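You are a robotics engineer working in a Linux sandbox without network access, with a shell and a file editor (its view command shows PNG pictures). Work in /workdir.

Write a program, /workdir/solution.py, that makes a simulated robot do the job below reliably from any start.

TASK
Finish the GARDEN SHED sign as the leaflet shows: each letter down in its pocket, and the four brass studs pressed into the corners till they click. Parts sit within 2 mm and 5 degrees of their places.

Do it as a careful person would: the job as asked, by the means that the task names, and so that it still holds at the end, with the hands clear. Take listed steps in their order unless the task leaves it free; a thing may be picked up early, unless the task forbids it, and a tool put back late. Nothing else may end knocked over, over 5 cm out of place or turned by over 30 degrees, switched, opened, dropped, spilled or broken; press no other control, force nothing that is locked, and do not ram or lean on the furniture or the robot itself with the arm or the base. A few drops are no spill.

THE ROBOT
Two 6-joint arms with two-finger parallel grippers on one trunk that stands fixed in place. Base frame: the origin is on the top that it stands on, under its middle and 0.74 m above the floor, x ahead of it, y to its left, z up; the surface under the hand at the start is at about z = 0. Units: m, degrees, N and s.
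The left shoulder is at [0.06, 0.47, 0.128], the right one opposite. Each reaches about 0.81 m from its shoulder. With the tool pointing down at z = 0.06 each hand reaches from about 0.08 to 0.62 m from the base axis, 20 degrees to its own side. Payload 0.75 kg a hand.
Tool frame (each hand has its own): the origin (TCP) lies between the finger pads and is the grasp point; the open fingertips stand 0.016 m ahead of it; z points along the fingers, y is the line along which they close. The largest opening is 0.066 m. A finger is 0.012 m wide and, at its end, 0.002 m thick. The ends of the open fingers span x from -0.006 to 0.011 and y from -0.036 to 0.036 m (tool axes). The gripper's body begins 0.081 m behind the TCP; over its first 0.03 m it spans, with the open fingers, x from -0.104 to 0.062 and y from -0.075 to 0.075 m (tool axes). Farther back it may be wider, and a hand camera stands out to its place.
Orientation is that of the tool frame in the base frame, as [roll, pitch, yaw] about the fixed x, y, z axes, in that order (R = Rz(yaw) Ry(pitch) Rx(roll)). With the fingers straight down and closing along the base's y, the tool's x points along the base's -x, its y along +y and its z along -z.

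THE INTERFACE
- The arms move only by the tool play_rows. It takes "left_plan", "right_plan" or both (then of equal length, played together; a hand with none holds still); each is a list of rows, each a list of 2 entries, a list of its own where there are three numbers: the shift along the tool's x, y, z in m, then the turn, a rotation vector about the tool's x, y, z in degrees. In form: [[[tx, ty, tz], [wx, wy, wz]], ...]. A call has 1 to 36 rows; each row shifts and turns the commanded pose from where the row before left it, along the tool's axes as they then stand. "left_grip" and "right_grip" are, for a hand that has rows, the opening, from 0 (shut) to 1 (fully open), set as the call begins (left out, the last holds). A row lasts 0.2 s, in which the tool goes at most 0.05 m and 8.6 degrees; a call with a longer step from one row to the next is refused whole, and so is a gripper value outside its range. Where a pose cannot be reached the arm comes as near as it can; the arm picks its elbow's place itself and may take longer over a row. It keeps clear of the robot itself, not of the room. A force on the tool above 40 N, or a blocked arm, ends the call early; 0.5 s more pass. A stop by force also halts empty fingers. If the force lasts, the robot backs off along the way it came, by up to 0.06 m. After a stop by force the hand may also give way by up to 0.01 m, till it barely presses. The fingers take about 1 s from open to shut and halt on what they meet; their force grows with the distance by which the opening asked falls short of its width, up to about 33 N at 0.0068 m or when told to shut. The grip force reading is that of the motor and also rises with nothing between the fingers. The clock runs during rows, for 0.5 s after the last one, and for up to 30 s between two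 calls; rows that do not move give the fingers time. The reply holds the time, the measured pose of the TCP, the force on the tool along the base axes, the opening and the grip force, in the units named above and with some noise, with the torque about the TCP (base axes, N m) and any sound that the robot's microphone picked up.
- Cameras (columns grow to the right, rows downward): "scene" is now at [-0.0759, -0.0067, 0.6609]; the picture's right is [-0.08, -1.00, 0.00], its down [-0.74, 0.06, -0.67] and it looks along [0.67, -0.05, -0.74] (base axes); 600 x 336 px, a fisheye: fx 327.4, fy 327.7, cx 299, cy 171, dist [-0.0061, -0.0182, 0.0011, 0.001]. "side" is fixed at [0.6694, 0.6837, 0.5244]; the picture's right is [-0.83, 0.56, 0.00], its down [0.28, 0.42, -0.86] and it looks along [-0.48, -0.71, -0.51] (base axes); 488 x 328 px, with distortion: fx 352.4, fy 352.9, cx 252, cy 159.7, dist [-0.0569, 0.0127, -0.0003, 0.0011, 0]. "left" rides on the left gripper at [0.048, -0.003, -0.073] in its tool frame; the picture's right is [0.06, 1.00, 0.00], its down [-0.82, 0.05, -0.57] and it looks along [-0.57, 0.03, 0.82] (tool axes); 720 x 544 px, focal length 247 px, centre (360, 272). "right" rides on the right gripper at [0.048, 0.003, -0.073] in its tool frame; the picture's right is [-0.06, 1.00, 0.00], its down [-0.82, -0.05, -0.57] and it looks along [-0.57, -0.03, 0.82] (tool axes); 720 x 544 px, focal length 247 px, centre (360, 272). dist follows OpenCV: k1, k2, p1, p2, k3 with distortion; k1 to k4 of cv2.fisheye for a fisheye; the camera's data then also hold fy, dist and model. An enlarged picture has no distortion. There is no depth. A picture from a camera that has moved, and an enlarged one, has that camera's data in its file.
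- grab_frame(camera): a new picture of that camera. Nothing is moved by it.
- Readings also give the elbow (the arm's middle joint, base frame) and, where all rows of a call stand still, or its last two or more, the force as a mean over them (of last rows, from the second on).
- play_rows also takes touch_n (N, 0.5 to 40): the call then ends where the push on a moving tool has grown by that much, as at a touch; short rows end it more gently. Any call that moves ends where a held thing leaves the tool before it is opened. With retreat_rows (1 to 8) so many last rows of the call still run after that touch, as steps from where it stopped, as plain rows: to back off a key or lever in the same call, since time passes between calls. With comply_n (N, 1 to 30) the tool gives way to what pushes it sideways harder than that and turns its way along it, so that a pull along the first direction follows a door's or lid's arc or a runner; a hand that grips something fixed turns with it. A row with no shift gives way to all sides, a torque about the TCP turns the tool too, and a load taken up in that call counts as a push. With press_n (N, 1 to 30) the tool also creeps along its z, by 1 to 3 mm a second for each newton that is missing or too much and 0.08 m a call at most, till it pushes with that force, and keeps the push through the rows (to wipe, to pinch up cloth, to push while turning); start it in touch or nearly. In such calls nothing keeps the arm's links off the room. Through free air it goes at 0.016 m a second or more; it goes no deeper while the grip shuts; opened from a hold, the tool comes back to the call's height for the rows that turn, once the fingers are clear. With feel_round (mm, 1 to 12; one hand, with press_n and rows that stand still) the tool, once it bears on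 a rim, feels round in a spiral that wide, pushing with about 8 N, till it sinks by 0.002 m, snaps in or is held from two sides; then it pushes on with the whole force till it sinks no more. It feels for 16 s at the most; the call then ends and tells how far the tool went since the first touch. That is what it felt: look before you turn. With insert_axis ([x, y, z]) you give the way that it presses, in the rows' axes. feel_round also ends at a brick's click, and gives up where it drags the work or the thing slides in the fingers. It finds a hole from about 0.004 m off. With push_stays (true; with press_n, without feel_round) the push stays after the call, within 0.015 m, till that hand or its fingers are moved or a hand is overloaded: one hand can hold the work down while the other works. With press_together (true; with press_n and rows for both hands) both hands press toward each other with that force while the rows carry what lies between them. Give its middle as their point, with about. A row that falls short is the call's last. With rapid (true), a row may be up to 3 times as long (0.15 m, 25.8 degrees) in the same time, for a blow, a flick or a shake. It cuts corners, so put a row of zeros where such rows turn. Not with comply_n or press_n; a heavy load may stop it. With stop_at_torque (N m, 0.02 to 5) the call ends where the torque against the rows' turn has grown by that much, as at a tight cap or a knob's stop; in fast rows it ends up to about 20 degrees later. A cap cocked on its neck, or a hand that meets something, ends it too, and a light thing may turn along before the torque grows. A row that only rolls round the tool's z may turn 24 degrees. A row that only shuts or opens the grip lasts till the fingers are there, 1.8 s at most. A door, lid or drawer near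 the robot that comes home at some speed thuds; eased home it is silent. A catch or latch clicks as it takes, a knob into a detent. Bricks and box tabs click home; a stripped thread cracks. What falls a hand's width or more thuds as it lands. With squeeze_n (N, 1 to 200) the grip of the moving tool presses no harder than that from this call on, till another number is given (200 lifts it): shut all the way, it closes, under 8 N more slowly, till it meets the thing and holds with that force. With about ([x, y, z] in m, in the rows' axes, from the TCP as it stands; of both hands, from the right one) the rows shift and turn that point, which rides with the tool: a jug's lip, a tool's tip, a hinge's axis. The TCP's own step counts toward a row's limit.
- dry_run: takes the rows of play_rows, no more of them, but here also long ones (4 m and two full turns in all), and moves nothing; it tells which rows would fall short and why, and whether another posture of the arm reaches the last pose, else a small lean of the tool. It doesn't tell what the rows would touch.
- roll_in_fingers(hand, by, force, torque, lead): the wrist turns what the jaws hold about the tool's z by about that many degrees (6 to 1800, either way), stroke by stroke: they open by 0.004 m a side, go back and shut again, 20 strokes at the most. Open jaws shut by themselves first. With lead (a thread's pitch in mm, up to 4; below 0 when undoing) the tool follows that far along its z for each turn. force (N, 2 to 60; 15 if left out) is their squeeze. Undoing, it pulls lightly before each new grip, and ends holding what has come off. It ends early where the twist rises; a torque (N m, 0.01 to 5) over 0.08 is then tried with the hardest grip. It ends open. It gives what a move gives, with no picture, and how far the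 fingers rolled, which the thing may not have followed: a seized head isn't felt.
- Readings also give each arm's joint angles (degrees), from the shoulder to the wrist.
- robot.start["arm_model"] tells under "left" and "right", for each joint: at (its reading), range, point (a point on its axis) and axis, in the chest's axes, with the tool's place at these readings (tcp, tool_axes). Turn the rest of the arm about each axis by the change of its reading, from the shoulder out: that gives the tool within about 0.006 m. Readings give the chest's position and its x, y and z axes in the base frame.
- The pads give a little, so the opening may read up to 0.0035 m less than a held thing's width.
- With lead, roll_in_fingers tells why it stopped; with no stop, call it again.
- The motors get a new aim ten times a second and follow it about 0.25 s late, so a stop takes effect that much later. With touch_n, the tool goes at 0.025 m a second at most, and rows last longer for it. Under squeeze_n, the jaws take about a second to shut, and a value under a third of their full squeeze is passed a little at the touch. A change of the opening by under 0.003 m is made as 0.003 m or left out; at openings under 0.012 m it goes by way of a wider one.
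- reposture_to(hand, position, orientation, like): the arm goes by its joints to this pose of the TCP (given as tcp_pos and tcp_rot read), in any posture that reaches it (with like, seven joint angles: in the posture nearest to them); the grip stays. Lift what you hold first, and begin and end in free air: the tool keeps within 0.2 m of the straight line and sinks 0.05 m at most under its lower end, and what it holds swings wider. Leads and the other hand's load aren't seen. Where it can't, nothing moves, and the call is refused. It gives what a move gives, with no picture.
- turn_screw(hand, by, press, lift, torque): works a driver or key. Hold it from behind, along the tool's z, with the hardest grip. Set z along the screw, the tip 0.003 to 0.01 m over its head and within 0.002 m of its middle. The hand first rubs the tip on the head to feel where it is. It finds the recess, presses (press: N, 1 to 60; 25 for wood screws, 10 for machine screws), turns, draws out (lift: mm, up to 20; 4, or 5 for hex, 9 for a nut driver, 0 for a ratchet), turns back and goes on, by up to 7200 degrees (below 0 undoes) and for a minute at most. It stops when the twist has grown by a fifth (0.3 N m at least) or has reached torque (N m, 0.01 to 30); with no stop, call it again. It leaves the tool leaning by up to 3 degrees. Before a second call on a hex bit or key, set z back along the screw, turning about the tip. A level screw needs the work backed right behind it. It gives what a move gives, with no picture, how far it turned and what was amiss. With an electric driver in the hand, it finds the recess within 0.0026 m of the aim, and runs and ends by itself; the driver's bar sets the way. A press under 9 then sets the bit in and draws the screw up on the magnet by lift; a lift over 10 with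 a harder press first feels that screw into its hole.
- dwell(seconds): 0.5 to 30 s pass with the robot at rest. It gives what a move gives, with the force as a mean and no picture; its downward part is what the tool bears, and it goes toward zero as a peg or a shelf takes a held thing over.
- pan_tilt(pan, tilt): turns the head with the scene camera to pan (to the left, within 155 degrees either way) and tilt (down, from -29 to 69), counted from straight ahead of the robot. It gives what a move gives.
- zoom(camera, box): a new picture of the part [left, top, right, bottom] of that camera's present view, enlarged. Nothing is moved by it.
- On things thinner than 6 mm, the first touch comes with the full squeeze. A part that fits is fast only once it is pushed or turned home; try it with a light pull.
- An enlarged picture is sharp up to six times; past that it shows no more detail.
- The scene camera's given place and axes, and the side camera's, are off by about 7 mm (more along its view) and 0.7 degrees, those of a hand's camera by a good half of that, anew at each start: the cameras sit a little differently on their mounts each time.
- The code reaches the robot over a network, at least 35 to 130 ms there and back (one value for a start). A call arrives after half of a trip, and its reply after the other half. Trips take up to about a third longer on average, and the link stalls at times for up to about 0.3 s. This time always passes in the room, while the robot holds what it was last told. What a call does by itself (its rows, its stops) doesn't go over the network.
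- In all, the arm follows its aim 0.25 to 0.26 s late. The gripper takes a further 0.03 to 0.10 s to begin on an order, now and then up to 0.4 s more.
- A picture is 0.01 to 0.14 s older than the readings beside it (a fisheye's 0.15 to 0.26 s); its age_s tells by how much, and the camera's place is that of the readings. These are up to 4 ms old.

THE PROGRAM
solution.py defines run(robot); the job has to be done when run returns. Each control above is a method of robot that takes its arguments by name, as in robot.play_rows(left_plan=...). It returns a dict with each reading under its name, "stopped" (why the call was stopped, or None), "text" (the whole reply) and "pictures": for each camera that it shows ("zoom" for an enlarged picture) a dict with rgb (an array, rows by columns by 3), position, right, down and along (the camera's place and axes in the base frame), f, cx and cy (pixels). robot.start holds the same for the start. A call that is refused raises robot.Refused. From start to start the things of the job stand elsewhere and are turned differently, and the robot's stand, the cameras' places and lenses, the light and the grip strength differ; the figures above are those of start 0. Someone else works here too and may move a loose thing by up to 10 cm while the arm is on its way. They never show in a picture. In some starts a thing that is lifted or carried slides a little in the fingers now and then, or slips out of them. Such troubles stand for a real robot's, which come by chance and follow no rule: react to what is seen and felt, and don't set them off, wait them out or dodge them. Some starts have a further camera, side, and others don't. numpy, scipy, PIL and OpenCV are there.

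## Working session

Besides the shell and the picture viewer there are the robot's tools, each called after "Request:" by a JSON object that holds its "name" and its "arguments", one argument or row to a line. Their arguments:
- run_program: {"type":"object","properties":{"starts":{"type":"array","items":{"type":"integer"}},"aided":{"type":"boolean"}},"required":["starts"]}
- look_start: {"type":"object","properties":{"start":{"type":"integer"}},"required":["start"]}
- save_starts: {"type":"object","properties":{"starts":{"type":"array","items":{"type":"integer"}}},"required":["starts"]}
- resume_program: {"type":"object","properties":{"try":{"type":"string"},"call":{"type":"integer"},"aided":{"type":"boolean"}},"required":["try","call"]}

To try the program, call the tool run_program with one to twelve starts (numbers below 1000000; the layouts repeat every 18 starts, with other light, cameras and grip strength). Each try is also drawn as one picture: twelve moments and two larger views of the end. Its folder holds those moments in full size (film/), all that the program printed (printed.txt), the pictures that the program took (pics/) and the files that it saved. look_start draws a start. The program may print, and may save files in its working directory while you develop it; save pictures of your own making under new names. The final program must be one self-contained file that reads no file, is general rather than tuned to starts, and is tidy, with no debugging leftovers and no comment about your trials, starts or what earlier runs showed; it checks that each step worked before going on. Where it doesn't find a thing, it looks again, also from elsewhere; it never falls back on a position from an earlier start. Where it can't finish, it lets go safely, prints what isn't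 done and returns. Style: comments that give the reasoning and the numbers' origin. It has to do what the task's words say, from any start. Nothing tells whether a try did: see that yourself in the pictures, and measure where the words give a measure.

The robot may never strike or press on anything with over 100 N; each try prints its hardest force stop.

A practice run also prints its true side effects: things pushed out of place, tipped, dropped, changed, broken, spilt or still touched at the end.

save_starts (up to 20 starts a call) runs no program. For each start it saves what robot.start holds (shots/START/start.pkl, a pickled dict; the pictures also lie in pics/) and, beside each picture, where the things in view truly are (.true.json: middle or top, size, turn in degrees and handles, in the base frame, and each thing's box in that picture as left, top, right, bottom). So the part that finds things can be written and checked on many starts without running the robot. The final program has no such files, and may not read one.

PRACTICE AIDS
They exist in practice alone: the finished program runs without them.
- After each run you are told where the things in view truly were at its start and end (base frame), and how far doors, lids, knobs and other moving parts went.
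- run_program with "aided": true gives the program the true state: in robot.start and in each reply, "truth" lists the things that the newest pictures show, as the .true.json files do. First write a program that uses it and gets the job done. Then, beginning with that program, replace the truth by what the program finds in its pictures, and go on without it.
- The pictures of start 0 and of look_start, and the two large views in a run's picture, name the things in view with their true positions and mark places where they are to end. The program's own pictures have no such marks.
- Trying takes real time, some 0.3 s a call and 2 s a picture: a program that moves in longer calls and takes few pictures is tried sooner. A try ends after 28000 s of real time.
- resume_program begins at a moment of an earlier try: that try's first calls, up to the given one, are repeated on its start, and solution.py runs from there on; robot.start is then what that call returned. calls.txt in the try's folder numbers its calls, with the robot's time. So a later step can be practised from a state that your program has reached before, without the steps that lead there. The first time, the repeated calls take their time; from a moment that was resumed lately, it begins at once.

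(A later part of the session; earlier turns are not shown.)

```bash
cd /workdir && cat src/f_arm.py src/g_plan.py
```

```text
# ---------------------------------------------------------------- the arms

# Links as in robot.start["arm_model"]: shoulder to elbow (forward, up), forearm, wrist to TCP.
UPPER_ARM, FOREARM, HAND = (59.5, 300.0), 300.0, 200.0
# Joints: waist, shoulder, elbow, forearm roll, wrist pitch, wrist roll. The ranges are the
# model's less a margin; they also keep off the stretched elbow and the straight wrist.
LOWEST = np.array([-150, -95, 24, -120, 14, -168.0])
HIGHEST = np.array([150, 67, 165, 120, 122, 168.0])
# A joint stays put until its command leads it by this much (friction against a soft servo).
DEAD_BAND = np.array([0.15, 1.1, 0.5, 0.2, 0.2, 0.2])
# The middle of that band lies off zero by the arm's weight.
SAG = np.array([0, -1.3, -0.45, 0, -0.05, 0])


def forward(shoulder, joints):
    q = np.moveaxis(np.asarray(joints, float), -1, 0)
    return (shift(*shoulder) @ turn(Z, q[0]) @ turn(Y, q[1]) @ shift(UPPER_ARM[0], 0, UPPER_ARM[1])
            @ turn(Y, q[2]) @ shift(z=FOREARM) @ turn(Z, q[3]) @ turn(Y, q[4]) @ turn(Z, q[5]) @ shift(z=HAND))


def inverse(shoulder, pose):
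    """Joint angles, elbow up, for tool pose(s); out of reach the elbow comes out below its range."""
    wrist = pose[..., :3, 3] - HAND * pose[..., :3, 2] - shoulder
    upper, skew = np.hypot(*UPPER_ARM), np.arctan2(*UPPER_ARM)
    bend = np.arccos(np.clip(((wrist ** 2).sum(-1) - upper ** 2 - FOREARM ** 2) / (2 * upper * FOREARM), -1, 0.995))
    lean = (np.arctan2(length(wrist[..., :2]), wrist[..., Z])
            - np.arctan2(FOREARM * np.sin(bend), upper + FOREARM * np.cos(bend)))
    waist = heading(wrist)
    m = turn(Y, -np.degrees(lean + bend)) @ turn(Z, -waist) @ pose
    return np.stack([waist, np.degrees(lean - skew), np.degrees(bend + skew), heading(m[..., :2, 2]),
                     tilt_of(m), heading(m[..., 2, :2] * [-1, 1])], -1)


class Drive:
    """Moves one arm so that its readings, not its commands, end up where they are wanted."""

    def __init__(self, robot, name):
        self.robot, self.name = robot, name
        self.side = 1 if name == 'left' else -1
        model = robot.start['arm_model'][name]
        self.shoulder = 1000 * (np.array(model['point'][1]) + robot.start['chest position'])
        self.snapped = False
        self.note(robot.start)
        self.command = self.joints
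        # Command minus reading at which each joint starts to move down (row 0) and up (row 1).
        self.leads = SAG + np.array([-DEAD_BAND, DEAD_BAND])

    def note(self, reply):
        self.reply = reply
        axes = Rotation.from_euler('xyz', reply[self.name + '_tcp_rot'], degrees=True).as_matrix()
        self.reading = frame(axes, 1000 * np.array(reply[self.name + '_tcp_pos']))
        self.joints = inverse(self.shoulder, self.reading)
        self.opening = 1000 * reply[self.name + '_opening']
        self.force = np.array(reply[self.name + '_force'])
        self.snapped |= bool(re.search('heard:.*(snap|click)', reply['text']))

    def reposture(self, pose):
        """Go by the joints to a pose in the readings' terms; the command is then known exactly."""
        self.command = inverse(self.shoulder, pose)
        signs = [-self.side, 1, 1, -self.side, 1, -self.side]
        self.note(self.robot.reposture_to(
            hand=self.name, position=(pose[:3, 3] / 1000).tolist(),
            orientation=Rotation.from_matrix(pose[:3, :3]).as_euler('xyz', degrees=True).tolist(),
            like=np.insert(self.command * signs, 2, 0).tolist()))

    def send(self, commands, opening=None, **options):
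        """Play commanded joint angles, one to a row (more where a row would be too long)."""
        rows = []
        last = forward(self.shoulder, self.command)
        for pose in forward(self.shoulder, commands):
            step = gap(last, pose)
            count = int(max(length(step[:3]) / 49, length(step[3:]) / 8.5)) + 1
            for _ in range(count):
                own = step.reshape(2, 3) @ last[:3, :3] / count
                rows.append([(own[0] / 1000).tolist(), own[1].tolist()])
                last = nudge(last, step / count)
        if opening is not None:
            options[self.name + '_grip'] = float(np.clip(opening / WIDEST, 0, 1))
        self.command = np.array(commands[-1])
        for first in range(0, len(rows), 36):
            self.note(self.robot.play_rows(**{self.name + '_plan': rows[first:first + 36]}, **options))
            if self.reply['stopped']:
                self.command = self.joints + self.leads.mean(0)
                raise Trouble(f'the {self.name} arm was stopped: {self.reply["stopped"]}')

    def follow(self, path, free=True, **options):
        """Lead the readings along a path of joint angles; in free air, learn the leads anew."""
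        lead, last, commands = np.clip(self.command - self.joints, *self.leads + [[-0.2], [0.2]]), self.joints, []
        way = np.sign(lead - self.leads.mean(0))
        moved = np.zeros(6, bool)
        for joints in path:
            # A joint turns back only for a step that is worth crossing its dead band.
            moving = ((joints - last) * way > 0) | (abs(joints - last) > DEAD_BAND / 4)
            way = np.where(moving, np.sign(joints - last), way)
            lead = np.where(moving, np.where(way > 0, self.leads[1], self.leads[0]), lead)
            last = np.where(moving, joints, last)
            moved |= moving
            commands.append(last + lead)
        self.send(commands + commands[-1:], **options)
        if free:
            # The joints stick and slip, so only half of a miss is put down to the lead.
            missed = np.clip(last - self.joints, -1, 1) * moved
            self.leads += missed * np.where([way < 0, way > 0], 0.5, 0.25)
            self.leads = self.leads.mean(0) + [[-1], [1]] * np.clip(
                (self.leads[1] - self.leads[0]) / 2, DEAD_BAND / 2, DEAD_BAND * 1.8)


class Arm(Drive):
    """An arm with its camera, in world terms: readings are corrected by what the camera has seen."""

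    def __init__(self, robot, name):
        super().__init__(robot, name)
        self.stated_mount = inv(self.reading) @ camera_pose(robot.start['pictures'][name])
        self.mount = self.stated_mount
        self.grey = None
        self.sightings = []
        self.set_errors(np.zeros(18))

    def set_errors(self, errors):
        """Errors of the joints' zeros, of the tool on its flange and of the world's frame."""
        self.errors = errors
        self.flange = nudge(np.eye(4), errors[6:12])
        self.base = nudge(shift(x=350), errors[12:]) @ shift(x=-350)

    def pose_at(self, joints):
        return self.base @ forward(self.shoulder, joints + self.errors[:6]) @ self.flange

    def joints_for(self, pose):
        return inverse(self.shoulder, inv(self.base) @ pose @ inv(self.flange)) - self.errors[:6]

    @property
    def tool(self):
        return self.pose_at(self.joints)

    def fingers(self):
        return jaws(FINGERS, self.opening, self.tool)

    def calibrate(self, tool):
        """Take in that the tool was truly seen at this pose, and fit the errors to all sightings."""
        self.sightings.append((self.joints, tool))
        # The task gives some degrees for the readings and 7 mm and 0.7 degrees for the scene
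        # camera, which sets the world's frame; that frame is levelled on the plaque, though.
        doubt = np.array([1.5, 1, 1, 2, 2, 2, .4, .4, .4, .3, .3, .3, 8, 8, .7, .2, .2, .8])

        def misfit(errors):
            self.set_errors(errors)
            gaps = [gap(self.pose_at(joints), seen) / np.repeat([0.5, 0.2], 3) for joints, seen in self.sightings]
            return np.concatenate([errors / doubt, *gaps])

        self.set_errors(least_squares(misfit, self.errors, x_scale=doubt, diff_step=None, max_nfev=6).x)

    def look(self, point=None, half=None):
        """A picture of the hand's camera: all of it, or enlarged to half mm round a world point."""
        if point is None:
            reply = self.robot.grab_frame(camera=self.name)
        else:
            whole = View(self.robot.start['pictures'][self.name], self.tool @ self.mount)
            size = whole.size * np.clip(2 * half * whole.scale(point) / whole.size[1], 1 / 5, 1)
            corner = np.clip(whole.project(point) - size / 2, 0, whole.size - size)
            reply = self.robot.zoom(camera=self.name, box=np.r_[corner, corner + size].round().tolist())
        if self.name + '_tcp_pos' in reply:
            self.note(reply)
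        return View(reply['pictures'][self.name if point is None else 'zoom'], self.tool @ self.mount, self.grey)

    def find_fingertips(self):
        """Measure where the camera sits (it is some mm off) from the open fingers in its picture."""
        view = self.look(carry(self.tool, [0, 0, TIP_Z]), 45)
        view.pose = self.stated_mount
        tips = jaws(TIPS, self.opening)
        fits = [Fit([view], tips, np.eye(4), [3, 3, 4, .4, .4, .4], 2,
                    start=slide(view, tips, shift(*depth * view.pose[:3, 2]), 14, grain=1)[0])
                for depth in (-6, 0, 6)]
        best = max(fits, key=lambda fit: fit.score)
        if best.score > 0.55:
            self.mount = inv(best.pose) @ self.stated_mount
        return best.score > 0.55

    def line(self, start, end):
        """Joint angles along a straight line between two tool poses, kept within the joints' ranges."""
        step = gap(start, end)
        shares = np.linspace(0, 1, int(length(step[:3]) / 12) + 2)
        knots = self.joints_for(np.array([nudge(start, share * step) for share in shares]))
        if abs(np.diff(knots, axis=0)).max() > 90:
            raise Trouble(f'the {self.name} wrist would have to turn past its end')
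        return knots.clip(LOWEST - 6, HIGHEST + 3)

    def glide(self, knots, speed, **options):
        """Go through knots of joint angles at up to speed (mm/s) and 35 degrees/s, easing in and out."""
        knots = np.vstack([self.joints, knots])
        ways = length(np.diff(self.pose_at(knots)[:, :3, 3], axis=0))
        rows = np.maximum(ways / (0.2 * speed), abs(np.diff(knots, axis=0)).max(1) / 7)
        marks = np.r_[0, np.cumsum(rows + 1e-6)]
        count = int(marks[-1] + min(marks[-1], 2)) + 1
        pace = np.minimum(np.minimum(np.arange(count) + 1, count - np.arange(count)), 3)
        at = marks[-1] * np.cumsum(pace) / pace.sum()
        self.follow(np.stack([np.interp(at, marks, angles) for angles in knots.T], 1), **options)

    def move(self, tool, speed, **options):
        self.glide(self.line(self.tool, tool), speed, **options)

    def grip(self, opening):
        self.send([self.command], opening)


# ---------------------------------------------------------------- choosing grasps and ways

def hand_hull():
    """Points on the outside of the shut hand, and to which side each moves as the jaws open."""
    points = []
    for rings, heights in ((TIP_RINGS, (16, 12, 7, 1, -8, -20)), (FINGER_RINGS, (-36, -46, -58, -70))):
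        rings = np.array(rings)
        for z in heights:
            x0, x1, inner, outer = (np.interp(z, rings[:, 0], rings[:, k]) for k in range(1, 5))
            points += [(x0, outer, z), (x1, outer, z), ((x0 + x1) / 2, outer, z), (x0, inner, z), (x1, inner, z)]
    # The body as the task gives it, the camera and the wrist, each with 5 mm to spare.
    body = [(x, 81, z) for x in np.linspace(-109, 67, 8) for z in (-76, -135)]
    body += [(x, y, -76) for x in (-109, 67) for y in (12, 46)] + [(x, 20, -65) for x in (30, 72)]
    body += [(x, 40, -135) for x in (-120, 75)] + [(x, 50, -230) for x in (-60, 60)]
    hull = np.array(points + body)
    sides = np.r_[np.ones(len(points)), np.zeros(len(body))]
    return np.vstack([hull, hull * [1, -1, 1]]), np.r_[sides, -sides][:, None] * [0, 0.5, 0]


HULL, SPREAD = hand_hull()


def hand_room(tools, openings, solids):
    """For each tool pose, the least distance between the hand and anything else."""
    points = (HULL + np.reshape(openings, (-1, 1, 1)) * SPREAD) @ tools[:, :3, :3].transpose(0, 2, 1)
    return clearance(points + tools[:, None, :3, 3], solids, 14).min(1)


# Where a letter has flat sides right opposite each other: (width across, offset from its middle,
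# cost). Off its middle, or where the two flats only just meet, the hold is second best.
GRIPS = {
    'A': [(34, -3, 0), (46, -7.5, 0.9), (46, 7.5, 0.9)],
    'D': [(34, 0, 0), (46, -3, 0)],
    'E': [(46, 0, 0), (34, -18.5, 0.6), (34, 18.5, 0.6)],
    'G': [(46, 0, 0), (34, -5, 0)],
    'H': [(34, 0, 0), (46, -12.5, 0.3), (46, 12.5, 0.3)],
    'N': [(34, 0, 0), (46, -12.5, 0.3), (46, 12.5, 0.3)],
    'R': [(34, 8.5, 0.1), (46, -12.5, 0.3)],
    'S': [(46, 0, 0)],
    'stud': [(18, 0, 0)],
}
# The jaws come up to a part this much wider than it is, from this far back.
GAPE, STANDOFF = 10.0, 36.0


def grasps_of(name):
    """Tool poses in a part's frame, pitched all round the closing line, with their widths and costs."""
    found = []
    for width, offset, cost in GRIPS[name]:
        across = turn(Z, 90 * (width == 34))
        for pitch in np.arange(-180, 180, 7.5):
            sin, cos = np.sin(np.radians(pitch)), np.cos(np.radians(pitch))
            tip = [offset - 2 * sin, 0, -2 * cos]
            if name != 'stud' and abs(cos) > 0.6:
                # The tip's lower corner stays 2.5 above the plaque when the letter is in its pocket.
                tip[Z] = np.sign(cos) * (POCKET_DEPTH - 9 + 2.5 + 5 * abs(sin))
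            for roll in (0, 180):
                tool = across @ shift(*tip) @ turn(Y, pitch) @ turn(Z, roll) @ DOWN @ shift(-TIP_X, 0, -TIP_Z)
                found.append((tool, width, cost))
    return [np.array(column) for column in zip(*found)]


def releases_of(name):
    """Ways to set a part down, as (its turn, the index of the way it then rests, cost)."""
    if name == 'stud':
        # By its profile it rolls back onto its side from up to 110 degrees, and onto its peg from 62.
        ways = [(0, 0, 0.5), (48, 1, 0), (-48, 2, 0), (90, 3, 0), (-90, 4, 0), (98, 3, 0.15), (-98, 4, 0.15),
                (54, 1, 0.05), (-54, 2, 0.05), (36, 1, 0.1), (-36, 2, 0.1)]
        return [(turn(Y, tilt), rest, cost) for tilt, rest, cost in ways]
    # A letter falls flat from under 62 degrees, and back onto its side from 28 degrees off it.
    ways = [(0, 0, 0), (90, 1, 0.2), (-90, 2, 0.2), (104, 1, 0.5), (-104, 2, 0.5)]
    return ([(turn(Y, tilt), rest, cost) for tilt, rest, cost in ways]
            + [(turn(axis, tilt), 0, abs(tilt) / 60) for axis in (X, Y) for tilt in (20, -20, 40, -40)])


def strain(arm, tools, openings, solids, shunned=(), give=0):
    """How awkward tool poses are, from about 0 (upright, free, well in reach) to infinite.

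    Give widens the bounds by that many mm and degrees, for poses that can no longer be chosen freely.
    """
    costs = np.full(len(tools), np.inf)
    lean = 180 - tilt_of(tools)
    able = np.flatnonzero(lean < 54 + give)
    joints = np.array([arm.joints_for(poses) for poses in
                       (tools[able], tools[able] @ shift(z=-STANDOFF), shift(z=45) @ tools[able])])
    margins = np.minimum(joints - LOWEST, HIGHEST - joints).min(0) + give
    able, margins = able[margins.min(1) > 0], margins[margins.min(1) > 0]
    if len(able):
        room = hand_room(tools[able], np.broadcast_to(openings, len(tools))[able], solids)
        # The boxes are a little larger than the things in them, so a graze is dear but not ruled out.
        costs[able] = np.where(room > -2 - give, 2.5 * np.exp(-room.clip(-5) / 1.6), np.inf)
        costs[able] += (lean[able] / 70) ** 2 + (lean[able] / 44) ** 4 + np.exp(-margins / [5, 5, 10, 5, 5, 4]) @ [1, 1, 2, 1, 1, 0.5]
    for pose in shunned:
        alike = (tools[:, :3, :3] * pose[:3, :3]).sum((1, 2)) > 2.85
        costs += 1.0 * (alike & (length(tools[:, :3, 3] - pose[:3, 3]) < 15))
    return costs


class Route:
    """The cheapest way to bring a part to one of some places, if need be by way of the table.

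    Setting it down and taking it anew turns it over, or passes it to the other arm.
    """
    REGRASP = 1.8

    def __init__(self, scene, arms, part, places, shunned):
        self.scene, self.arms, self.part, self.shunned = scene, arms, part, shunned
        self.grasps, self.widths, self.fuss = grasps_of(part.name)
        self.solids = scene.solids(part)
        self.ends = [(k, PLACES[k][1] @ same) for k in places for same in SAME[part.name]]
        # The last 3 mm needn't be in the fingers.
        self.goals = np.array([scene.plaque @ shift(z=3) @ seat for _, seat in self.ends])
        self.onward = {arm: self.costs(arm, self.goals, self.grasps, self.widths + 6).min(0) for arm in arms}
        self.stages = self.values = None

    def costs(self, arm, poses, grasps, openings):
        """Strain for each pose of the part (rows) and each grasp (columns)."""
        tools = (poses[:, None] @ grasps).reshape(-1, 4, 4)
        return strain(arm, tools, np.tile(openings, len(poses)), self.solids, self.shunned).reshape(len(poses), -1)

    def weigh_stages(self):
        """Find what it still costs from each way of setting the part down on a bare spot."""
        name = self.part.name
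        bare = self.scene.bare(50, self.part)
        # Near the robot, where both arms reach or one of them can lean every way.
        spots = np.unique([length(bare - (135, y, 0)).argmin() for y in (0, 70, -70, 150, -150)])
        turns, rests, extra = (np.array(column) for column in zip(*releases_of(name)))
        turns = turn(Z, np.arange(0, 360, 24))[:, None] @ turns
        turns[..., 2, 3] = underside(name, turns)
        stages = np.array([shift(*bare[spot]) @ turns for spot in spots])
        touch = {arm: np.array([self.costs(arm, poses.reshape(-1, 4, 4), self.grasps, self.widths + GAPE)
                                for poses in stages]).reshape(-1, len(rests), len(self.grasps)) for arm in self.arms}
        for _ in range(4):
            values = np.min([(touch[arm] + self.fuss + self.onward[arm]).min(2) for arm in self.arms], 0)
            values = values[:, rests] + extra + self.REGRASP
            for arm in self.arms:
                self.onward[arm] = np.minimum(self.onward[arm], (touch[arm] + values[..., None]).min((0, 1)))
        self.stages, self.values = stages.reshape(-1, 4, 4), values.ravel()

    def first(self):
        """Cost, arm, the part's pose, and grasp and width for taking it."""
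        starts = self.part.pose @ SAME[self.part.name]
        takes = [self.costs(arm, starts, self.grasps, self.widths + GAPE) + self.fuss for arm in self.arms]
        totals = np.array([take + self.onward[arm] for take, arm in zip(takes, self.arms)])
        if totals.min() > np.min(takes) + self.REGRASP + 0.4:
            self.weigh_stages()
            totals = np.array([take + self.onward[arm] for take, arm in zip(takes, self.arms)])
        a, s, g = np.unravel_index(totals.argmin(), totals.shape)
        return totals.min(), self.arms[a], starts[s], self.grasps[g], self.widths[g]

    def next(self, arm, grasp, width):
        """For the part as it is truly held: (place, pose in the plaque) or (None, pose on the table)."""
        direct = self.costs(arm, self.goals, grasp[None], [width + 6])[:, 0]
        if direct.min() > self.REGRASP + 0.4:
            if self.stages is None:
                self.weigh_stages()
            staged = self.costs(arm, self.stages, grasp[None], [width + GAPE])[:, 0] + np.minimum(self.values, 30)
            if staged.min() < direct.min():
                return None, self.stages[staged.argmin()]
        return self.ends[direct.argmin()] if direct.min() < np.inf else (None, anywhere(self.scene, arm))


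# Tool poses at the origin, pointing down or leaning, in every roll.
STANCES = np.array([turn(Z, way) @ turn(Y, lean) @ turn(Z, roll - way) @ DOWN for lean in (0, 12, 24, 36)
                    for way in range(0, 360, 30 if lean else 360) for roll in range(0, 360, 30)])


def easiest(arm, tools, costs):
    """The least cost, counting in the way there, and its tool pose (None if there is none)."""
    costs = costs + abs(arm.joints_for(tools) - arm.joints).max(1) / 200
    return costs.min(), tools[costs.argmin()] if costs.min() < np.inf else None


def anywhere(scene, arm):
    """A pose on a bare spot at which an arm can let go of its part, however that lies in the fingers."""
    bare = scene.bare(50)
    name, held = arm.held.name, arm.held.pose
    tools = shift(*bare[length(bare - (150, arm.side * 120, 0)).argmin()]) @ STANCES
    tools[:, 2, 3] = np.maximum(underside(name, tools @ held) - (tools @ held)[:, 2, 3], TIP_Z + 4)
    tool = easiest(arm, tools, strain(arm, tools, arm.width + GAPE, scene.solids(), give=3))[1]
    if tool is None:
        raise Trouble(f'there is no room to set the {name} down')
    return tool @ held


def vantage(arm, solids, point, toward, distance, shunned):
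    """Cost and tool pose for the hand's camera to see a point from about the direction toward."""
    # This line of sight passes well clear of the fingers.
    sight = unit(np.array([-0.2, 0, 1]))
    tools = shift(*point) @ STANCES @ shift(*-arm.mount[:3, 3] - distance * sight)
    back = -tools[:, :3, :3] @ sight
    hidden = clearance(point + back[:, None] * np.array([[22], [35], [50]]), solids, 12).min(1)
    costs = strain(arm, tools, WIDEST, solids, shunned) + (14 - hand_room(shift(z=-8) @ tools, WIDEST, solids)) / 4
    return easiest(arm, tools, costs + 14 * (1 - back @ unit(np.asarray(toward))) + (12 - hidden) / 6)
```

```bash
cd /workdir && cat src/h_hand.py
```

```text
# ---------------------------------------------------------------- what a hand does

# A part is brought this high over the plaque's face, clear of the letters that stand out by 11.
HOVER = 22.0
# The golden angle spreads any number of tries evenly round a point.
SCATTER = 0.2 * np.arange(9)[:, None] * turn(Z, 137.5 * np.arange(9))[:, :2, 0]


class Hand(Arm):
    """An arm at work in the scene. Only one is out at a time; its partner is parked meanwhile."""

    def __init__(self, robot, name, scene):
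        super().__init__(robot, name)
        self.scene, self.partner = scene, None
        self.held, self.width = None, 0  # the part in the fingers, posed in the tool's frame
        self.shunned = []  # tool poses at which something went wrong
        # Beside its own shoulder the hand is out of the head camera's sight.
        self.home = shift(250, self.side * 520, 250) @ DOWN
        self.reposture(self.home)
        self.parked = True

    def park(self):
        if not self.parked:
            self.travel(self.pose_at(inverse(self.shoulder, self.home)))
            self.reposture(self.home)
            self.parked = True

    def travel(self, tool, opening=None):
        """Go up, across and down to a tool pose, no higher than it takes to clear everything."""
        self.partner.park()
        self.parked = False
        solids, start, ways = self.scene.solids(), self.tool, []
        for height in range(85, 250, 20):
            up, down = (self.line(pose, shift(z=max(height - pose[2, 3], 0)) @ pose) for pose in (start, tool))
            across = np.linspace(up[-1], down[-1], 40)
            tools = self.pose_at(across)
            room = hand_room(tools, max(self.opening, opening or 0), solids).min()
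            if self.held:
                points = carry(self.held.pose, SHAPES[self.held.name].points[::8])
                room = min(room, clearance(points @ tools[:, :3, :3].transpose(0, 2, 1) + tools[:, None, :3, 3], solids).min())
            ways.append((room - height / 100, np.vstack([up, across, down[::-1]])))
            if room > 13:
                break
        self.glide(max(ways, key=lambda way: way[0])[1], 220, opening=opening)

    def back_off(self):
        """After trouble: let go of what isn't held, and come away the way the fingers point."""
        if self.held and abs(self.opening - self.width) > 5:
            self.held = None
        if not self.parked and self.tool[2, 3] < 70:
            if self.held:
                self.move(shift(z=STANDOFF) @ self.tool, 60, free=False)
            else:
                self.grip(min(self.opening + 6, WIDEST))
                self.move(self.tool @ shift(z=-STANDOFF), 60, free=False)

    # ------------------------------------------------------------ seeing

    def get_bearings(self):
        """Calibrate the arm and its camera by looking at the plaque from four postures."""
        scene = self.scene
        self.sightings, greys = [], []
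        self.set_errors(np.zeros(18))
        toward = heading(scene.plaque[:3, 3] - self.shoulder)
        # Near and far, rolled both ways and leaning to either side, so that every joint's error shows.
        for reach, swing, roll, way, lean in ((400, 0, 0, 0, 20), (530, 0, 90, 0, 0), (460, 8, -120, 90, 22),
                                              (460, -8, -20, -90, 22)):
            self.travel(shift(*self.shoulder[:2], 150) @ turn(Z, toward + swing) @ shift(reach)
                        @ turn(Z, way) @ turn(Y, -lean) @ turn(Z, roll - way) @ DOWN, WIDEST)
            if self.mount is self.stated_mount and not self.find_fingertips():
                continue
            view, pieces = self.look(), [(PLAQUE, np.eye(4))]
            fit = max((Fit([view], pieces, scene.plaque, [10, 10, 10, 3, 3, 3], 4, self.fingers(),
                           slide(view, pieces, scene.plaque @ turn(Z, twist), 28, self.fingers(), 2.5)[0])
                       for twist in (-3, 0, 3)), key=lambda fit: fit.score)
            if fit.score > GOOD:
                self.calibrate(scene.plaque @ inv(fit.pose) @ self.tool)
                view.pose = self.tool @ self.mount
                greys.append(view.colours_at(scene.bare(30), self.fingers() + scene.solids()[:-len(ROBOT)]))
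        if len(self.sightings) < 3:
            raise Trouble(f'the {self.name} hand does not see the plaque where it should be')
        self.grey = np.median(np.vstack(greys), 0)

    def refit(self, name, pose, doubt, blockers):
        """Look closely for a part that is expected at a pose, give or take a finger's width."""
        stud = name == 'stud'
        view = self.look(pose[:3, 3], SHAPES[name].radius + 15)
        blockers = [*blockers, *self.fingers()]
        starts = (pose, slide(view, alone(name), pose, 10, blockers, 0.7 if stud else 1.2)[0])
        fits = [Fit([view], alone(name), pose, doubt, 1 if stud else 2.5, blockers, start) for start in starts]
        return max(fits, key=lambda fit: fit.score), view

    def check_hold(self, thorough=False):
        """See how the part lies in the fingers: it may slide, and turn about their closing line."""
        name, tool = self.held.name, self.tool
        if abs(self.opening - self.width) > 5:
            raise Trouble(f'the {name} has left the fingers')
        fit, view = self.refit(name, tool @ self.held.pose, [3, 3, 3, 5, 5, 5], self.scene.blockers())
        if thorough or fit.score < 0.7:
            hidden, colour = self.scene.blockers() + self.fingers(), colour_of(view, name)
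            pivot = tool @ shift(*self.held.pose[:3, 3] if name == 'stud' else (TIP_X, 0, TIP_Z - 4))
            fits = [fit]
            for pitch in range(-180, 180, 20) if name == 'stud' else range(-60, 61, 12):
                guess = pivot @ turn(Y, pitch) @ inv(pivot) @ tool @ self.held.pose
                fits.append(Fit([view], alone(name), guess, [4, 4, 4, 8, 8, 8], 1.5, hidden,
                                slide(view, alone(name), guess, 10, hidden, 1)[0]))
            fit = max(fits, key=lambda other: merit(view, name, other, colour) + 0.1 * (other is fits[0]))
        # In the hand's own shadow even a true fit finds few edges; a worse one changes nothing.
        if fit.score > 0.45:
            self.held.pose = inv(tool) @ fit.pose
        return view

    def check_plaque(self, close, plaque, part):
        """The plaque's pose as this hand sees it from here, given a close view of a placed solid at it."""
        scene, views = self.scene, [self.look(), close]
        bare, hidden = [(PLAQUE, np.eye(4))], [part, *self.fingers()]
        pieces = bare + scene.seated()
        fit = Fit(views, pieces, plaque, [3, 3, 2, .5, .5, .7], 2.5, hidden)
        if fit.score < 0.7:
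            start = slide(views[0], pieces, plaque, 15, hidden, 1.5)[0]
            fit = max(fit, Fit(views, pieces, start, [4, 4, 2, .5, .5, 2], 3, hidden), key=lambda fit: fit.score)
        if fit.score < GOOD:
            raise Trouble('the plaque is not where it was')
        # The seated letters have play in their pockets, so the last word is the plaque's own.
        hidden += [(solid, fit.pose @ place) for solid, place in scene.seated()]
        plaque = Fit(views, bare, fit.pose, [.5, .5, .7, .3, .3, .2], 0.4, hidden).pose
        scene.plaque = levelled(plaque, PLAQUE_TOP)
        return plaque

    # ------------------------------------------------------------ handling

    def take(self, part, pose, grasp, width):
        """Pick up a loose part, which lies at a pose, with the tool at grasp in the part's frame."""
        scene, name = self.scene, part.name
        self.travel(pose @ grasp @ shift(z=-STANDOFF), width + GAPE)
        scene.parts.remove(part)
        self.shunned.append(pose @ grasp)
        tip = 1 if tilt_of(pose) < 1 or name == 'stud' else 3
        fit = self.refit(name, pose, [5, 5, 2, tip, tip, 8], scene.blockers())[0]
        if fit.score < GOOD:
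            raise Trouble(f'the {name} is not where it was')
        tool = fit.pose @ grasp
        if length(gap(pose @ grasp, tool)[:3]) > 3:
            self.move(tool @ shift(z=-STANDOFF + 6), 60)
        self.move(tool @ shift(z=-11), 60)
        self.move(tool, 35)
        self.grip(0)
        # The pads give, so the opening reads a little under the width.
        if not -3.5 < self.opening - width < 1.5:
            raise Trouble(f'the fingers did not close on the {name} as they should')
        self.held, self.width = Part(name, inv(self.tool) @ fit.pose), width
        # The fingers centre the part between them.
        self.held.pose[Y, 3] = inv(grasp)[Y, 3]
        self.move(shift(z=45) @ self.tool, 70, free=False)
        self.check_hold(thorough=name == 'stud')
        self.shunned.pop()

    def let_go(self, gape):
        self.grip(self.width + gape)
        self.held = None
        self.move(self.tool @ shift(z=-STANDOFF), 60, free=False)

    def put(self, pose):
        """Set the held part down on the table at about a pose, from which it may roll or topple."""
        name = self.held.name

        def at(height):
            return shift(z=height) @ pose @ inv(self.held.pose)

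        self.travel(at(HOVER))
        self.check_hold()
        self.move(at(7), 60)
        self.move(at(-2), 25, free=False)
        self.let_go(GAPE)
        self.scene.parts.append(Part(name, pose, name != 'stud' and tilt_of(pose) < 1))

    def insert(self, k, seat):
        """Bring the held part into place k, where it is to sit at seat in the plaque's frame."""
        name, plaque = self.held.name, self.scene.plaque
        solid, depth = SHAPES[name], DEPTHS[name]
        foot = solid.corners[solid.corners[:, Z] == solid.corners[:, Z].min()]
        bias = aside = np.zeros(2)

        def at(height):
            """The tool's pose with the part's foot this high over the plaque's face."""
            return plaque @ shift(*aside, depth + height) @ seat @ inv(self.held.pose)

        def sight():
            return self.check_plaque(self.check_hold(), plaque, (solid, self.tool @ self.held.pose))

        self.snapped = False
        self.travel(at(HOVER))
        for _ in range(3):
            plaque = sight()
            if strain(self, at(3 - depth)[None], self.width + 6, self.scene.solids(), give=3)[0] == np.inf:
                raise Trouble(f'the {name} cannot go in as it is held now')
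            if length(gap(self.tool, at(HOVER))[:3]) < 4:
                break
            self.move(at(HOVER), 60)
        # The pocket leaves 0.35 of play, about as much as the joints stick and slip. So the part is
        # set down lightly, and if it lands on the rim it is lifted and set down again.
        for scatter in SCATTER:
            aside = bias + scatter
            self.move(at(7), 40)
            self.move(at(2.5), 25)
            self.move(at(-5), 15, free=False)
            plaque = sight()
            lying = carry(inv(plaque) @ self.tool @ self.held.pose, foot)
            if lying[:, Z].max() < -1.8:
                break
            missed = (lying - carry(seat, foot)).mean(0)[:2]
            bias = np.clip(0.3 * bias + 0.7 * (aside - missed), -2.5, 2.5)
            self.move(shift(z=13 - lying[:, Z].max()) @ self.tool, 40, free=False)
        else:
            self.shunned.append(at(3 - depth))
            raise Trouble(f'the {name} does not find its way in')
        self.move(shift(z=-depth - 2 - lying[:, Z].mean()) @ self.tool, 15, free=False)
        self.let_go(6)
        return self.inspect(name, seat, plaque)

    def inspect(self, name, seat, plaque):
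        """The pose of a part that should be in its place, and how high its highest corner stands proud."""
        fit, view = self.refit(name, plaque @ seat, [2, 2, 4, 4, 4, 4], self.scene.blockers())
        plaque = self.check_plaque(view, plaque, (SHAPES[name], fit.pose))
        corners = SHAPES[name].corners
        off = carry(inv(plaque) @ fit.pose, corners) - carry(seat, corners)
        if fit.score < GOOD or length(off.mean(0)[:2]) > 2 or off[:, Z].max() > DEPTHS[name] - 1:
            raise Trouble(f'the {name} did not stay in its place')
        return fit.pose, off[:, Z].max()

    def press(self, name, pose, tool):
        """Push a part home with the shut fingertips, which touch it with the tool at a pose."""
        self.travel(shift(z=25) @ tool, 0)
        fit = self.refit(name, pose, [4, 4, 2, 1, 1, 1], self.scene.blockers())[0]
        if fit.score < GOOD:
            raise Trouble(f'the {name} is not where it was')
        tool = shift(*fit.pose[:3, 3] - pose[:3, 3]) @ tool
        self.move(shift(z=8) @ tool, 50)
        self.move(shift(z=3) @ tool, 25)
        # The joints are springs of 1 to 2.4 N/mm. A stud takes up to 25 N, and the reading holds
        # some newtons of friction on top; a letter has nothing to overcome but friction.
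        self.snapped = False
        for beyond in range(4, 41, 3):
            self.move(shift(z=-beyond) @ tool, 20, free=False)
            if self.snapped or self.force[Z] > (34 if name == 'stud' else 15):
                break
        self.move(shift(z=STANDOFF) @ tool, 50, free=False)
```

```bash
cd /workdir && cat src/i_job.py; cat tools/dev.py tools/build.sh
```

```text
# ---------------------------------------------------------------- the job

# The leaflet's steps as indices of PLACES: GAR, DEN, SHED, studs. Within a step the letters that
# are best held by their sides go first, while there is room for the fingers beside them.
ORDER = [[1], [0], [2], [5], [3], [4], [7], [6], [8], [9], [10, 11, 12, 13]]
# A part needs up to three lifts; this leaves room for several mishaps with each.
TRIES = 10


class Job:
    def __init__(self, robot):
        self.robot = robot
        self.scene = Scene(robot)
        self.hands = [Hand(robot, name, self.scene) for name in ('left', 'right')]
        self.hands[0].partner, self.hands[1].partner = self.hands[::-1]
        self.loose_studs = {}  # place -> seat, of the studs that are in but haven't clicked yet
        # From here the head's picture reaches from the robot's foot to the leaflet.
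        robot.pan_tilt(pan=0, tilt=56)

    @property
    def shunned(self):
        return self.hands[0].shunned + self.hands[1].shunned

    @property
    def holder(self):
        return next((hand for hand in self.hands if hand.held), None)

    def survey(self):
        for hand in self.hands:
            hand.park()
        self.scene.survey(self.scene.overview())

    def prepare(self):
        """See what lies where and calibrate both arms on the plaque, which has to lie still for that."""
        self.survey()
        before = self.scene.plaque
        for hand in self.hands:
            hand.get_bearings()
        self.survey()
        if length(gap(before, self.scene.plaque)) > 2:
            raise Trouble('the plaque has moved')

    def view_of(self, point, towards, distance):
        """Bring the handier camera to see a point from one of some directions; None if none can."""
        solids = self.scene.solids()
        _, tool, hand = min(((*vantage(hand, solids, point, toward, distance, self.shunned), hand)
                             for hand in self.hands for toward in towards), key=lambda option: option[0])
        if tool is not None:
            hand.travel(tool)
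            return hand

    def study_letter(self, part):
        scene = self.scene
        face = part.pose[:3, 2] * [1, 1, 0]
        hand = self.view_of(part.point, [(0, 0, 1.2) + face, (0, 0, 1.2) - face], 170)
        scene.parts.remove(part)
        if hand:
            view = hand.look(part.point, 65)
            points = [point for point in scene.strangers(view, 'A', hand.fingers()) if length(point - part.point) < 45]
            names, colour = set(scene.wanted()) - {'stud'}, colour_of(view, 'A')
            found = [fit for point in [part.point, *points[:2]] if points
                     for fit in which_letter(scene.gallery, view, point, names, scene.blockers() + hand.fingers(), colour)]
            _, name, fit = max(found, key=lambda fit: fit[0], default=(0, None, None))
            if name and fit.score > GOOD:
                scene.parts.append(Part(name, scene.letter_from(view, name, fit), True))
            else:
                hand.shunned.append(hand.tool)

    def study_stud(self, part):
        """A stud is small and shiny, so it takes two views to tell where and how it lies."""
        scene, point, sights = self.scene, part.point, []
        aside = turn(Z, heading(point - self.hands[int(point[Y] < 0)].shoulder))[:3, 1]
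        for side in (0.4, -0.4):
            hand = self.view_of(point, [(0, 0, 1) + side * aside], 135)
            view = hand and hand.look(point, 50)
            points = scene.strangers(view, 'stud', hand.fingers(), part) if hand else []
            if not points or min(length(points - point)) > 45:
                scene.parts.remove(part)
                return
            point = min(points, key=lambda other: length(other - point))
            sights.append((view, point, scene.blockers(part) + hand.fingers()))
        scene.parts.remove(part)
        # The point nearest to both lines of sight.
        across = [np.eye(3) - np.outer(*[unit(point - view.eye)] * 2) for view, point, _ in sights]
        point = np.linalg.solve(sum(across), sum(a @ view.eye for a, (view, _, _) in zip(across, sights)))
        fits = [stud_fits(view, point, blockers) for view, _, blockers in sights]
        (_, one), (_, other) = max(zip(*fits), key=lambda pair: pair[0][0] + pair[1][0])
        if min(one.score, other.score) > 0.5:
            pose = nudge(one.pose, gap(one.pose, other.pose) / 2)
            # An upright stud may have its peg in a hole; any other lies on top of something.
            pose = pose if tilt_of(pose) < 20 else scene.rest('stud', pose, pose[:3, 3] + [0, 0, 100])
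            scene.parts.append(Part('stud', pose, True))

    def study(self):
        """Look closely at all that is in doubt; what turns out to be nothing is dropped."""
        doubtful = [part for part in self.scene.parts if not part.sure]
        for part in sorted(doubtful, key=lambda part: part.point[Y]):
            (self.study_stud if part.name == 'stud' else self.study_letter)(part)

    def search(self, name):
        """Look for a part with the hands' cameras, for the head doesn't see behind things."""
        for y, x in ((y, x) for y in (380, 190, 0, -190, -380) for x in (200, 440)):
            hand = self.view_of(np.array([x, y, 0]), [(0, 0, 1)], 260)
            if hand:
                self.scene.find_parts(hand.look([x, y, 0], 150), hand.fingers())
                self.study()
            if any(part.name == name for part in self.scene.parts):
                return

    def fetch(self, places):
        """Pick up the part that is easiest to bring to one of some places; returns its route."""
        scene, name = self.scene, PLACES[places[0]][0]
        self.study()
        if all(part.name != name for part in scene.parts):
            self.search(name)
        routes = [Route(scene, self.hands, part, places, self.shunned) for part in scene.parts if part.name == name]
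        options = [(*route.first(), route) for route in routes]
        if not options or min(option[0] for option in options) == np.inf:
            raise Trouble(f'no {name} can be reached')
        _, hand, pose, grasp, width, route = min(options, key=lambda option: option[0])
        hand.take(route.part, pose, grasp, width)
        return route

    def press(self, name, pose):
        """Press on the highest spot of a part's top, with the fingers as upright as an arm can hold them."""
        triangles = SHAPES[name].triangles
        tops = triangles[triangles[..., Z].min(1) == triangles[..., Z].max()].mean(1)
        spots = carry(pose, [(0, 0, 8)] if name == 'stud' else tops)
        # Lean only across the fingertips' narrow way, so that they still touch with their middle.
        tools = shift(*spots[spots[:, Z].argmax()]) @ STANCES[abs(STANCES[:, 2, 0]) < 0.01] @ shift(-TIP_X, 0, -TIP_Z)
        solids, lean = self.scene.solids(), (180 - tilt_of(tools)) / 24
        _, tool, hand = min(((*easiest(hand, tools, strain(hand, shift(z=10) @ tools, 0, solids, self.shunned) + lean), hand)
                             for hand in self.hands), key=lambda option: option[0])
        if tool is None:
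            raise Trouble(f'the {name} cannot be pressed')
        hand.shunned.append(shift(z=10) @ tool)
        hand.press(name, pose, tool)
        return hand

    def advance(self, places):
        """Make one transfer toward filling one of some places; returns whether a part is under way."""
        scene = self.scene
        route = Route(scene, self.hands, self.holder.held, places, self.shunned) if self.holder else self.fetch(places)
        hand = self.holder
        name = hand.held.name
        k, pose = route.next(hand, inv(hand.held.pose), hand.width)
        if k is None:
            hand.put(pose)
            return True
        lying, proud = hand.insert(k, pose)
        if name == 'stud' and not hand.snapped:
            self.loose_studs[k] = pose
        elif name != 'stud' and proud > 1.5:
            lying, proud = self.press(name, lying).inspect(name, pose, scene.plaque)
        scene.filled.add(k)
        return False

    def fasten(self, k):
        """Press a stud until it clicks."""
        scene = self.scene
        scene.filled.remove(k)
        try:
            if self.press('stud', scene.plaque @ self.loose_studs[k]).snapped:
                del self.loose_studs[k]
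        finally:
            scene.filled.add(k)

    def work(self):
        scene, tries = self.scene, dict.fromkeys(range(-1, len(PLACES)), 0)
        prepared = under_way = False
        while tries[-1] < 3 * TRIES:
            try:
                if not prepared:
                    self.prepare()
                elif not under_way:
                    self.survey()
                prepared, under_way = True, False
                self.loose_studs = {k: seat for k, seat in self.loose_studs.items() if k in scene.filled}
                todo = ([k for k in places if k not in scene.filled or k in self.loose_studs] for places in ORDER)
                places = next((places for places in todo if sum(tries[k] for k in places) < TRIES * len(places)), None)
                if not places:
                    return
                loose = [k for k in places if k in self.loose_studs and tries[k] < TRIES]
                if self.holder and self.holder.held.name != PLACES[places[0]][0]:
                    self.holder.put(anywhere(scene, self.holder))
                elif loose and not self.holder:
                    tries[loose[0]] += 1
                    self.fasten(loose[0])
                else:
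                    places = [k for k in places if k not in scene.filled]
                    if not places:
                        return
                    tries[places[0]] += 1
                    under_way = self.advance(places) or bool(self.loose_studs)
            except (Trouble, self.robot.Refused) as trouble:
                print(f'Trying again: {trouble}')
                tries[-1] += 1
                self.calm()

    def calm(self):
        for hand in self.hands:
            try:
                hand.back_off()
            except Trouble as trouble:
                print(f'While backing off: {trouble}')

    def finish(self):
        """Set down what is still held, take the hands away and say what isn't done."""
        try:
            if self.holder:
                self.holder.put(anywhere(self.scene, self.holder))
            for hand in self.hands:
                hand.park()
        except (Trouble, self.robot.Refused) as trouble:
            print(f'While finishing: {trouble}')
            self.calm()
        undone = [f'{name} (place {k + 1}) is not in' for k, (name, _) in enumerate(PLACES) if k not in self.scene.filled]
        undone += [f'stud (place {k + 1}) has not clicked' for k in self.loose_studs]
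        print('Not done: ' + '; '.join(undone) if undone else 'The sign is finished.')


def run(robot):
    job = Job(robot)
    job.work()
    job.finish()


# ================= development wrapper (not part of the final program) =================
import os, pickle, time, traceback, builtins
np.set_printoptions(precision=2, suppress=True, linewidth=220)
os.makedirs('dv', exist_ok=True)
_T = open('trace.txt', 'w'); _S = dict(n=0, calls=0, t=0, truth=None, t0=time.time()); _META = []; _CTL = []
def tr(*a):
    _T.write(f"{_S['calls']:4d} {_S['t']:6.0f} v{_S['n']:<3d} " + ' '.join(map(str, a)) + '\n'); _T.flush()
def ps(T): return f'[{T[0,3]:.1f} {T[1,3]:.1f} {T[2,3]:.1f} t{tilt_of(T):.0f} az{heading(T[:3,2]):.0f} h{heading(T[:3,0]):.0f}]'
class Spy:
    def __init__(s, r): s._r = r
    def __getattr__(s, k):
        f = getattr(s._r, k)
        if k in ('start', 'Refused') or not callable(f): return f
        def g(**kw):
            r = f(**kw); _S['calls'] += 1; _S['t'] = r.get('time_s', _S['t'])
            if 'truth' in r and r['truth']: _S['truth'] = r['truth']['things'] if isinstance(r['truth'], dict) else r['truth']
            ex = [l for l in r['text'].split('\n') if l and not re.match(r'(left|right)_|time_s|chest|head|\w+ joints allow', l)]
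            if k == 'play_rows' and (ex or r['stopped']): tr('   !', r['stopped'], ' | '.join(ex)[:300])
            return r
        return g
def truly(point):
    L = [t for t in _S['truth'] or [] if 'cut' in t['name'] or 'stud' in t['name']]
    if not L: return ''
    t = min(L, key=lambda t: length(np.array(t['centre']) * 1000 - point))
    return f"(truly {t['name'][:6]} {np.array(t['centre'])*1000-point} t{t.get('tilt')} y{t.get('yaw')})"
def keepview(v, **kw):
    _S['n'] += 1; v.index = _S['n']
    cv2.imwrite(f"dv/{v.index:03d}.jpg", v.rgb[..., ::-1].astype(np.uint8), [cv2.IMWRITE_JPEG_QUALITY, 96])
    v.meta = dict(n=v.index, f=v.f, cx=v.centre[0] + .5, cy=v.centre[1] + .5, pose=v.pose, grey=v.grey, drawn=[], **kw); _META.append(v.meta)
def wrap(cls, name, after=None, before=None):
    f = getattr(cls, name)
    def g(s, *a, **k):
        c = before(s, *a, **k) if before else None
        r = f(s, *a, **k)
        if after: after(s, r, c, *a, **k)
        return r
    setattr(cls, name, g)
def state(sc): return dict(plaque=sc.plaque, filled=set(sc.filled), parts=[(p.name, p.pose, p.sure) for p in sc.parts], boards=[p for _, p in sc.boards], by=[(b.half, b.middle, p) for b, p in sc.bystanders])
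wrap(Arm, 'look', lambda s, v, c, *a, **k: keepview(v, hand=s.name, tool=s.tool, opening=s.opening, state=state(s.scene)))
wrap(Scene, 'overview', lambda s, v, c: keepview(v, hand='scene', state=state(s)))
def _sv(s, r, c, v):
    v.meta.update(pose=v.pose, grey=v.grey, after=state(s))
    tr('SURVEY', ps(s.plaque), 'filled', len(s.filled), 'new:', ' '.join(f"{p.name}{'' if p.sure else '?'}{ps(p.pose)}" for p in s.parts if p not in c), 'gone:', [p.name for p in c if p not in s.parts], f'real {time.time()-_S["t0"]:.0f}')
wrap(Scene, 'survey', _sv, lambda s, v: list(s.parts))
wrap(Hand, 'get_bearings', lambda s, r, c: tr('BEARINGS', s.name, len(s.sightings), 'mount', gap(s.stated_mount, s.mount), 'err', s.errors[:6], 'res', np.array([length(gap(s.pose_at(q), T)[:3]) for q, T in s.sightings]), 'grey', s.grey))
def _rf(s, r, c, name, pose, *a):
    f, v = r; v.meta['drawn'].append((name, f.pose)); v.meta['guess'] = (name, pose); tr('    refit', name, f'{f.score:.2f} n{f.count}', gap(pose, f.pose))
wrap(Hand, 'refit', _rf)
def _ch(s, v, c, *a, **k):
    if length(gap(c, s.held.pose)) > 3: tr('    held changed', gap(c, s.held.pose))
    v.meta['drawn'] = [(s.held.name, s.tool @ s.held.pose)]
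wrap(Hand, 'check_hold', _ch, lambda s, *a, **k: s.held.pose.copy())
def _cp(s, P, c, close, plaque, part):
    T = s.tool @ s.held.pose if s.held else part[1]; rel = inv(P) @ T
    seat = min([q @ m for n, q in PLACES if SHAPES[n] is part[0] for m in SAME[n]], key=lambda q: length(gap(q, rel)))
    close.meta['drawn'].append(('plaque', P)); tr('    plaque', gap(plaque, P), 'rel', gap(seat, rel), 'F', s.force)
wrap(Hand, 'check_plaque', _cp)
def _st(s, r, c, part): tr('STUDY', part.name, ps(part.pose), '->', ' '.join(f'{p.name}{ps(p.pose)}{truly(p.point)}' for p in s.scene.parts if p not in c))
for _n in ('study_letter', 'study_stud'): wrap(Job, _n, _st, lambda s, p: list(s.scene.parts))
wrap(Route, 'first', lambda s, r, c: tr('  route', s.part.name, ps(s.part.pose), f'cost {r[0]:.2f}', r[1].name, r[4], f'lean {180-tilt_of(r[2]@r[3]):.0f}'))
wrap(Hand, 'take', lambda s, r, c, *a: tr('  taken', f'w {s.opening:.1f}', 'vs plan', gap(inv(a[2]), s.held.pose)), lambda s, p, pose, g, w: tr('TAKE', s.name, p.name, ps(pose), 'q', s.joints_for(pose @ g).round(), 'room', hand_room((pose @ g)[None], w + GAPE, s.scene.solids(p))))
wrap(Hand, 'put', None, lambda s, pose: tr('PUT', s.name, s.held.name, ps(pose), f'lean {180-tilt_of(pose@inv(s.held.pose)):.0f}', 'q', s.joints_for(pose @ inv(s.held.pose)).round()))
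wrap(Hand, 'insert', lambda s, r, c, *a: tr('  IN proud', f'{r[1]:.1f}', 'snapped', s.snapped), lambda s, k, seat: tr('INSERT', s.name, s.held.name, k, f'lean {180-tilt_of(s.scene.plaque@seat@inv(s.held.pose)):.0f}', 'q', s.joints_for(s.scene.plaque @ seat @ inv(s.held.pose)).round()))
wrap(Hand, 'press', lambda s, r, c, *a: tr('  pressed', s.snapped), lambda s, n, pose, tool: tr('PRESS', s.name, n, f'lean {180-tilt_of(tool):.0f}', 'q', s.joints_for(tool).round()))
wrap(Hand, 'move', lambda s, r, c, tool, speed, **k: speed <= 35 and tr('      move', speed, 'err', gap(tool, s.tool)[:3], 'F', s.force))
wrap(Hand, 'grip', lambda s, r, c, w: tr('      grip', w, f'{s.opening:.1f}'))
wrap(Drive, 'follow', lambda s, r, c, path, free=True, **k: _CTL.append(dict(h=s.name, q0=c[0], c0=c[1], path=np.array(path), cmd=s.command, got=s.joints, free=free, leads=c[2], held=bool(s.held))), lambda s, *a, **k: (s.joints, s.command, s.leads.copy()))
def print(*a):
    tr('PRINT', *a); builtins.print(*a)
_run = run
def run(robot):
    try: _run(Spy(robot))
    except Exception: tr(traceback.format_exc()); builtins.print(traceback.format_exc()[-900:])
    finally:
        tr('END real', round(time.time() - _S['t0'])); pickle.dump(_META, open('meta.pkl', 'wb')); pickle.dump(_CTL, open('ctl.pkl', 'wb'))
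#!/bin/bash
# lib.py = all modules (for offline tests); with an argument: solution.py = modules + that file
cd /workdir
cat src/[a-z]_*.py > tools/lib.py
if [ -n "$1" ]; then cat tools/lib.py "$@" > solution.py; fi
```

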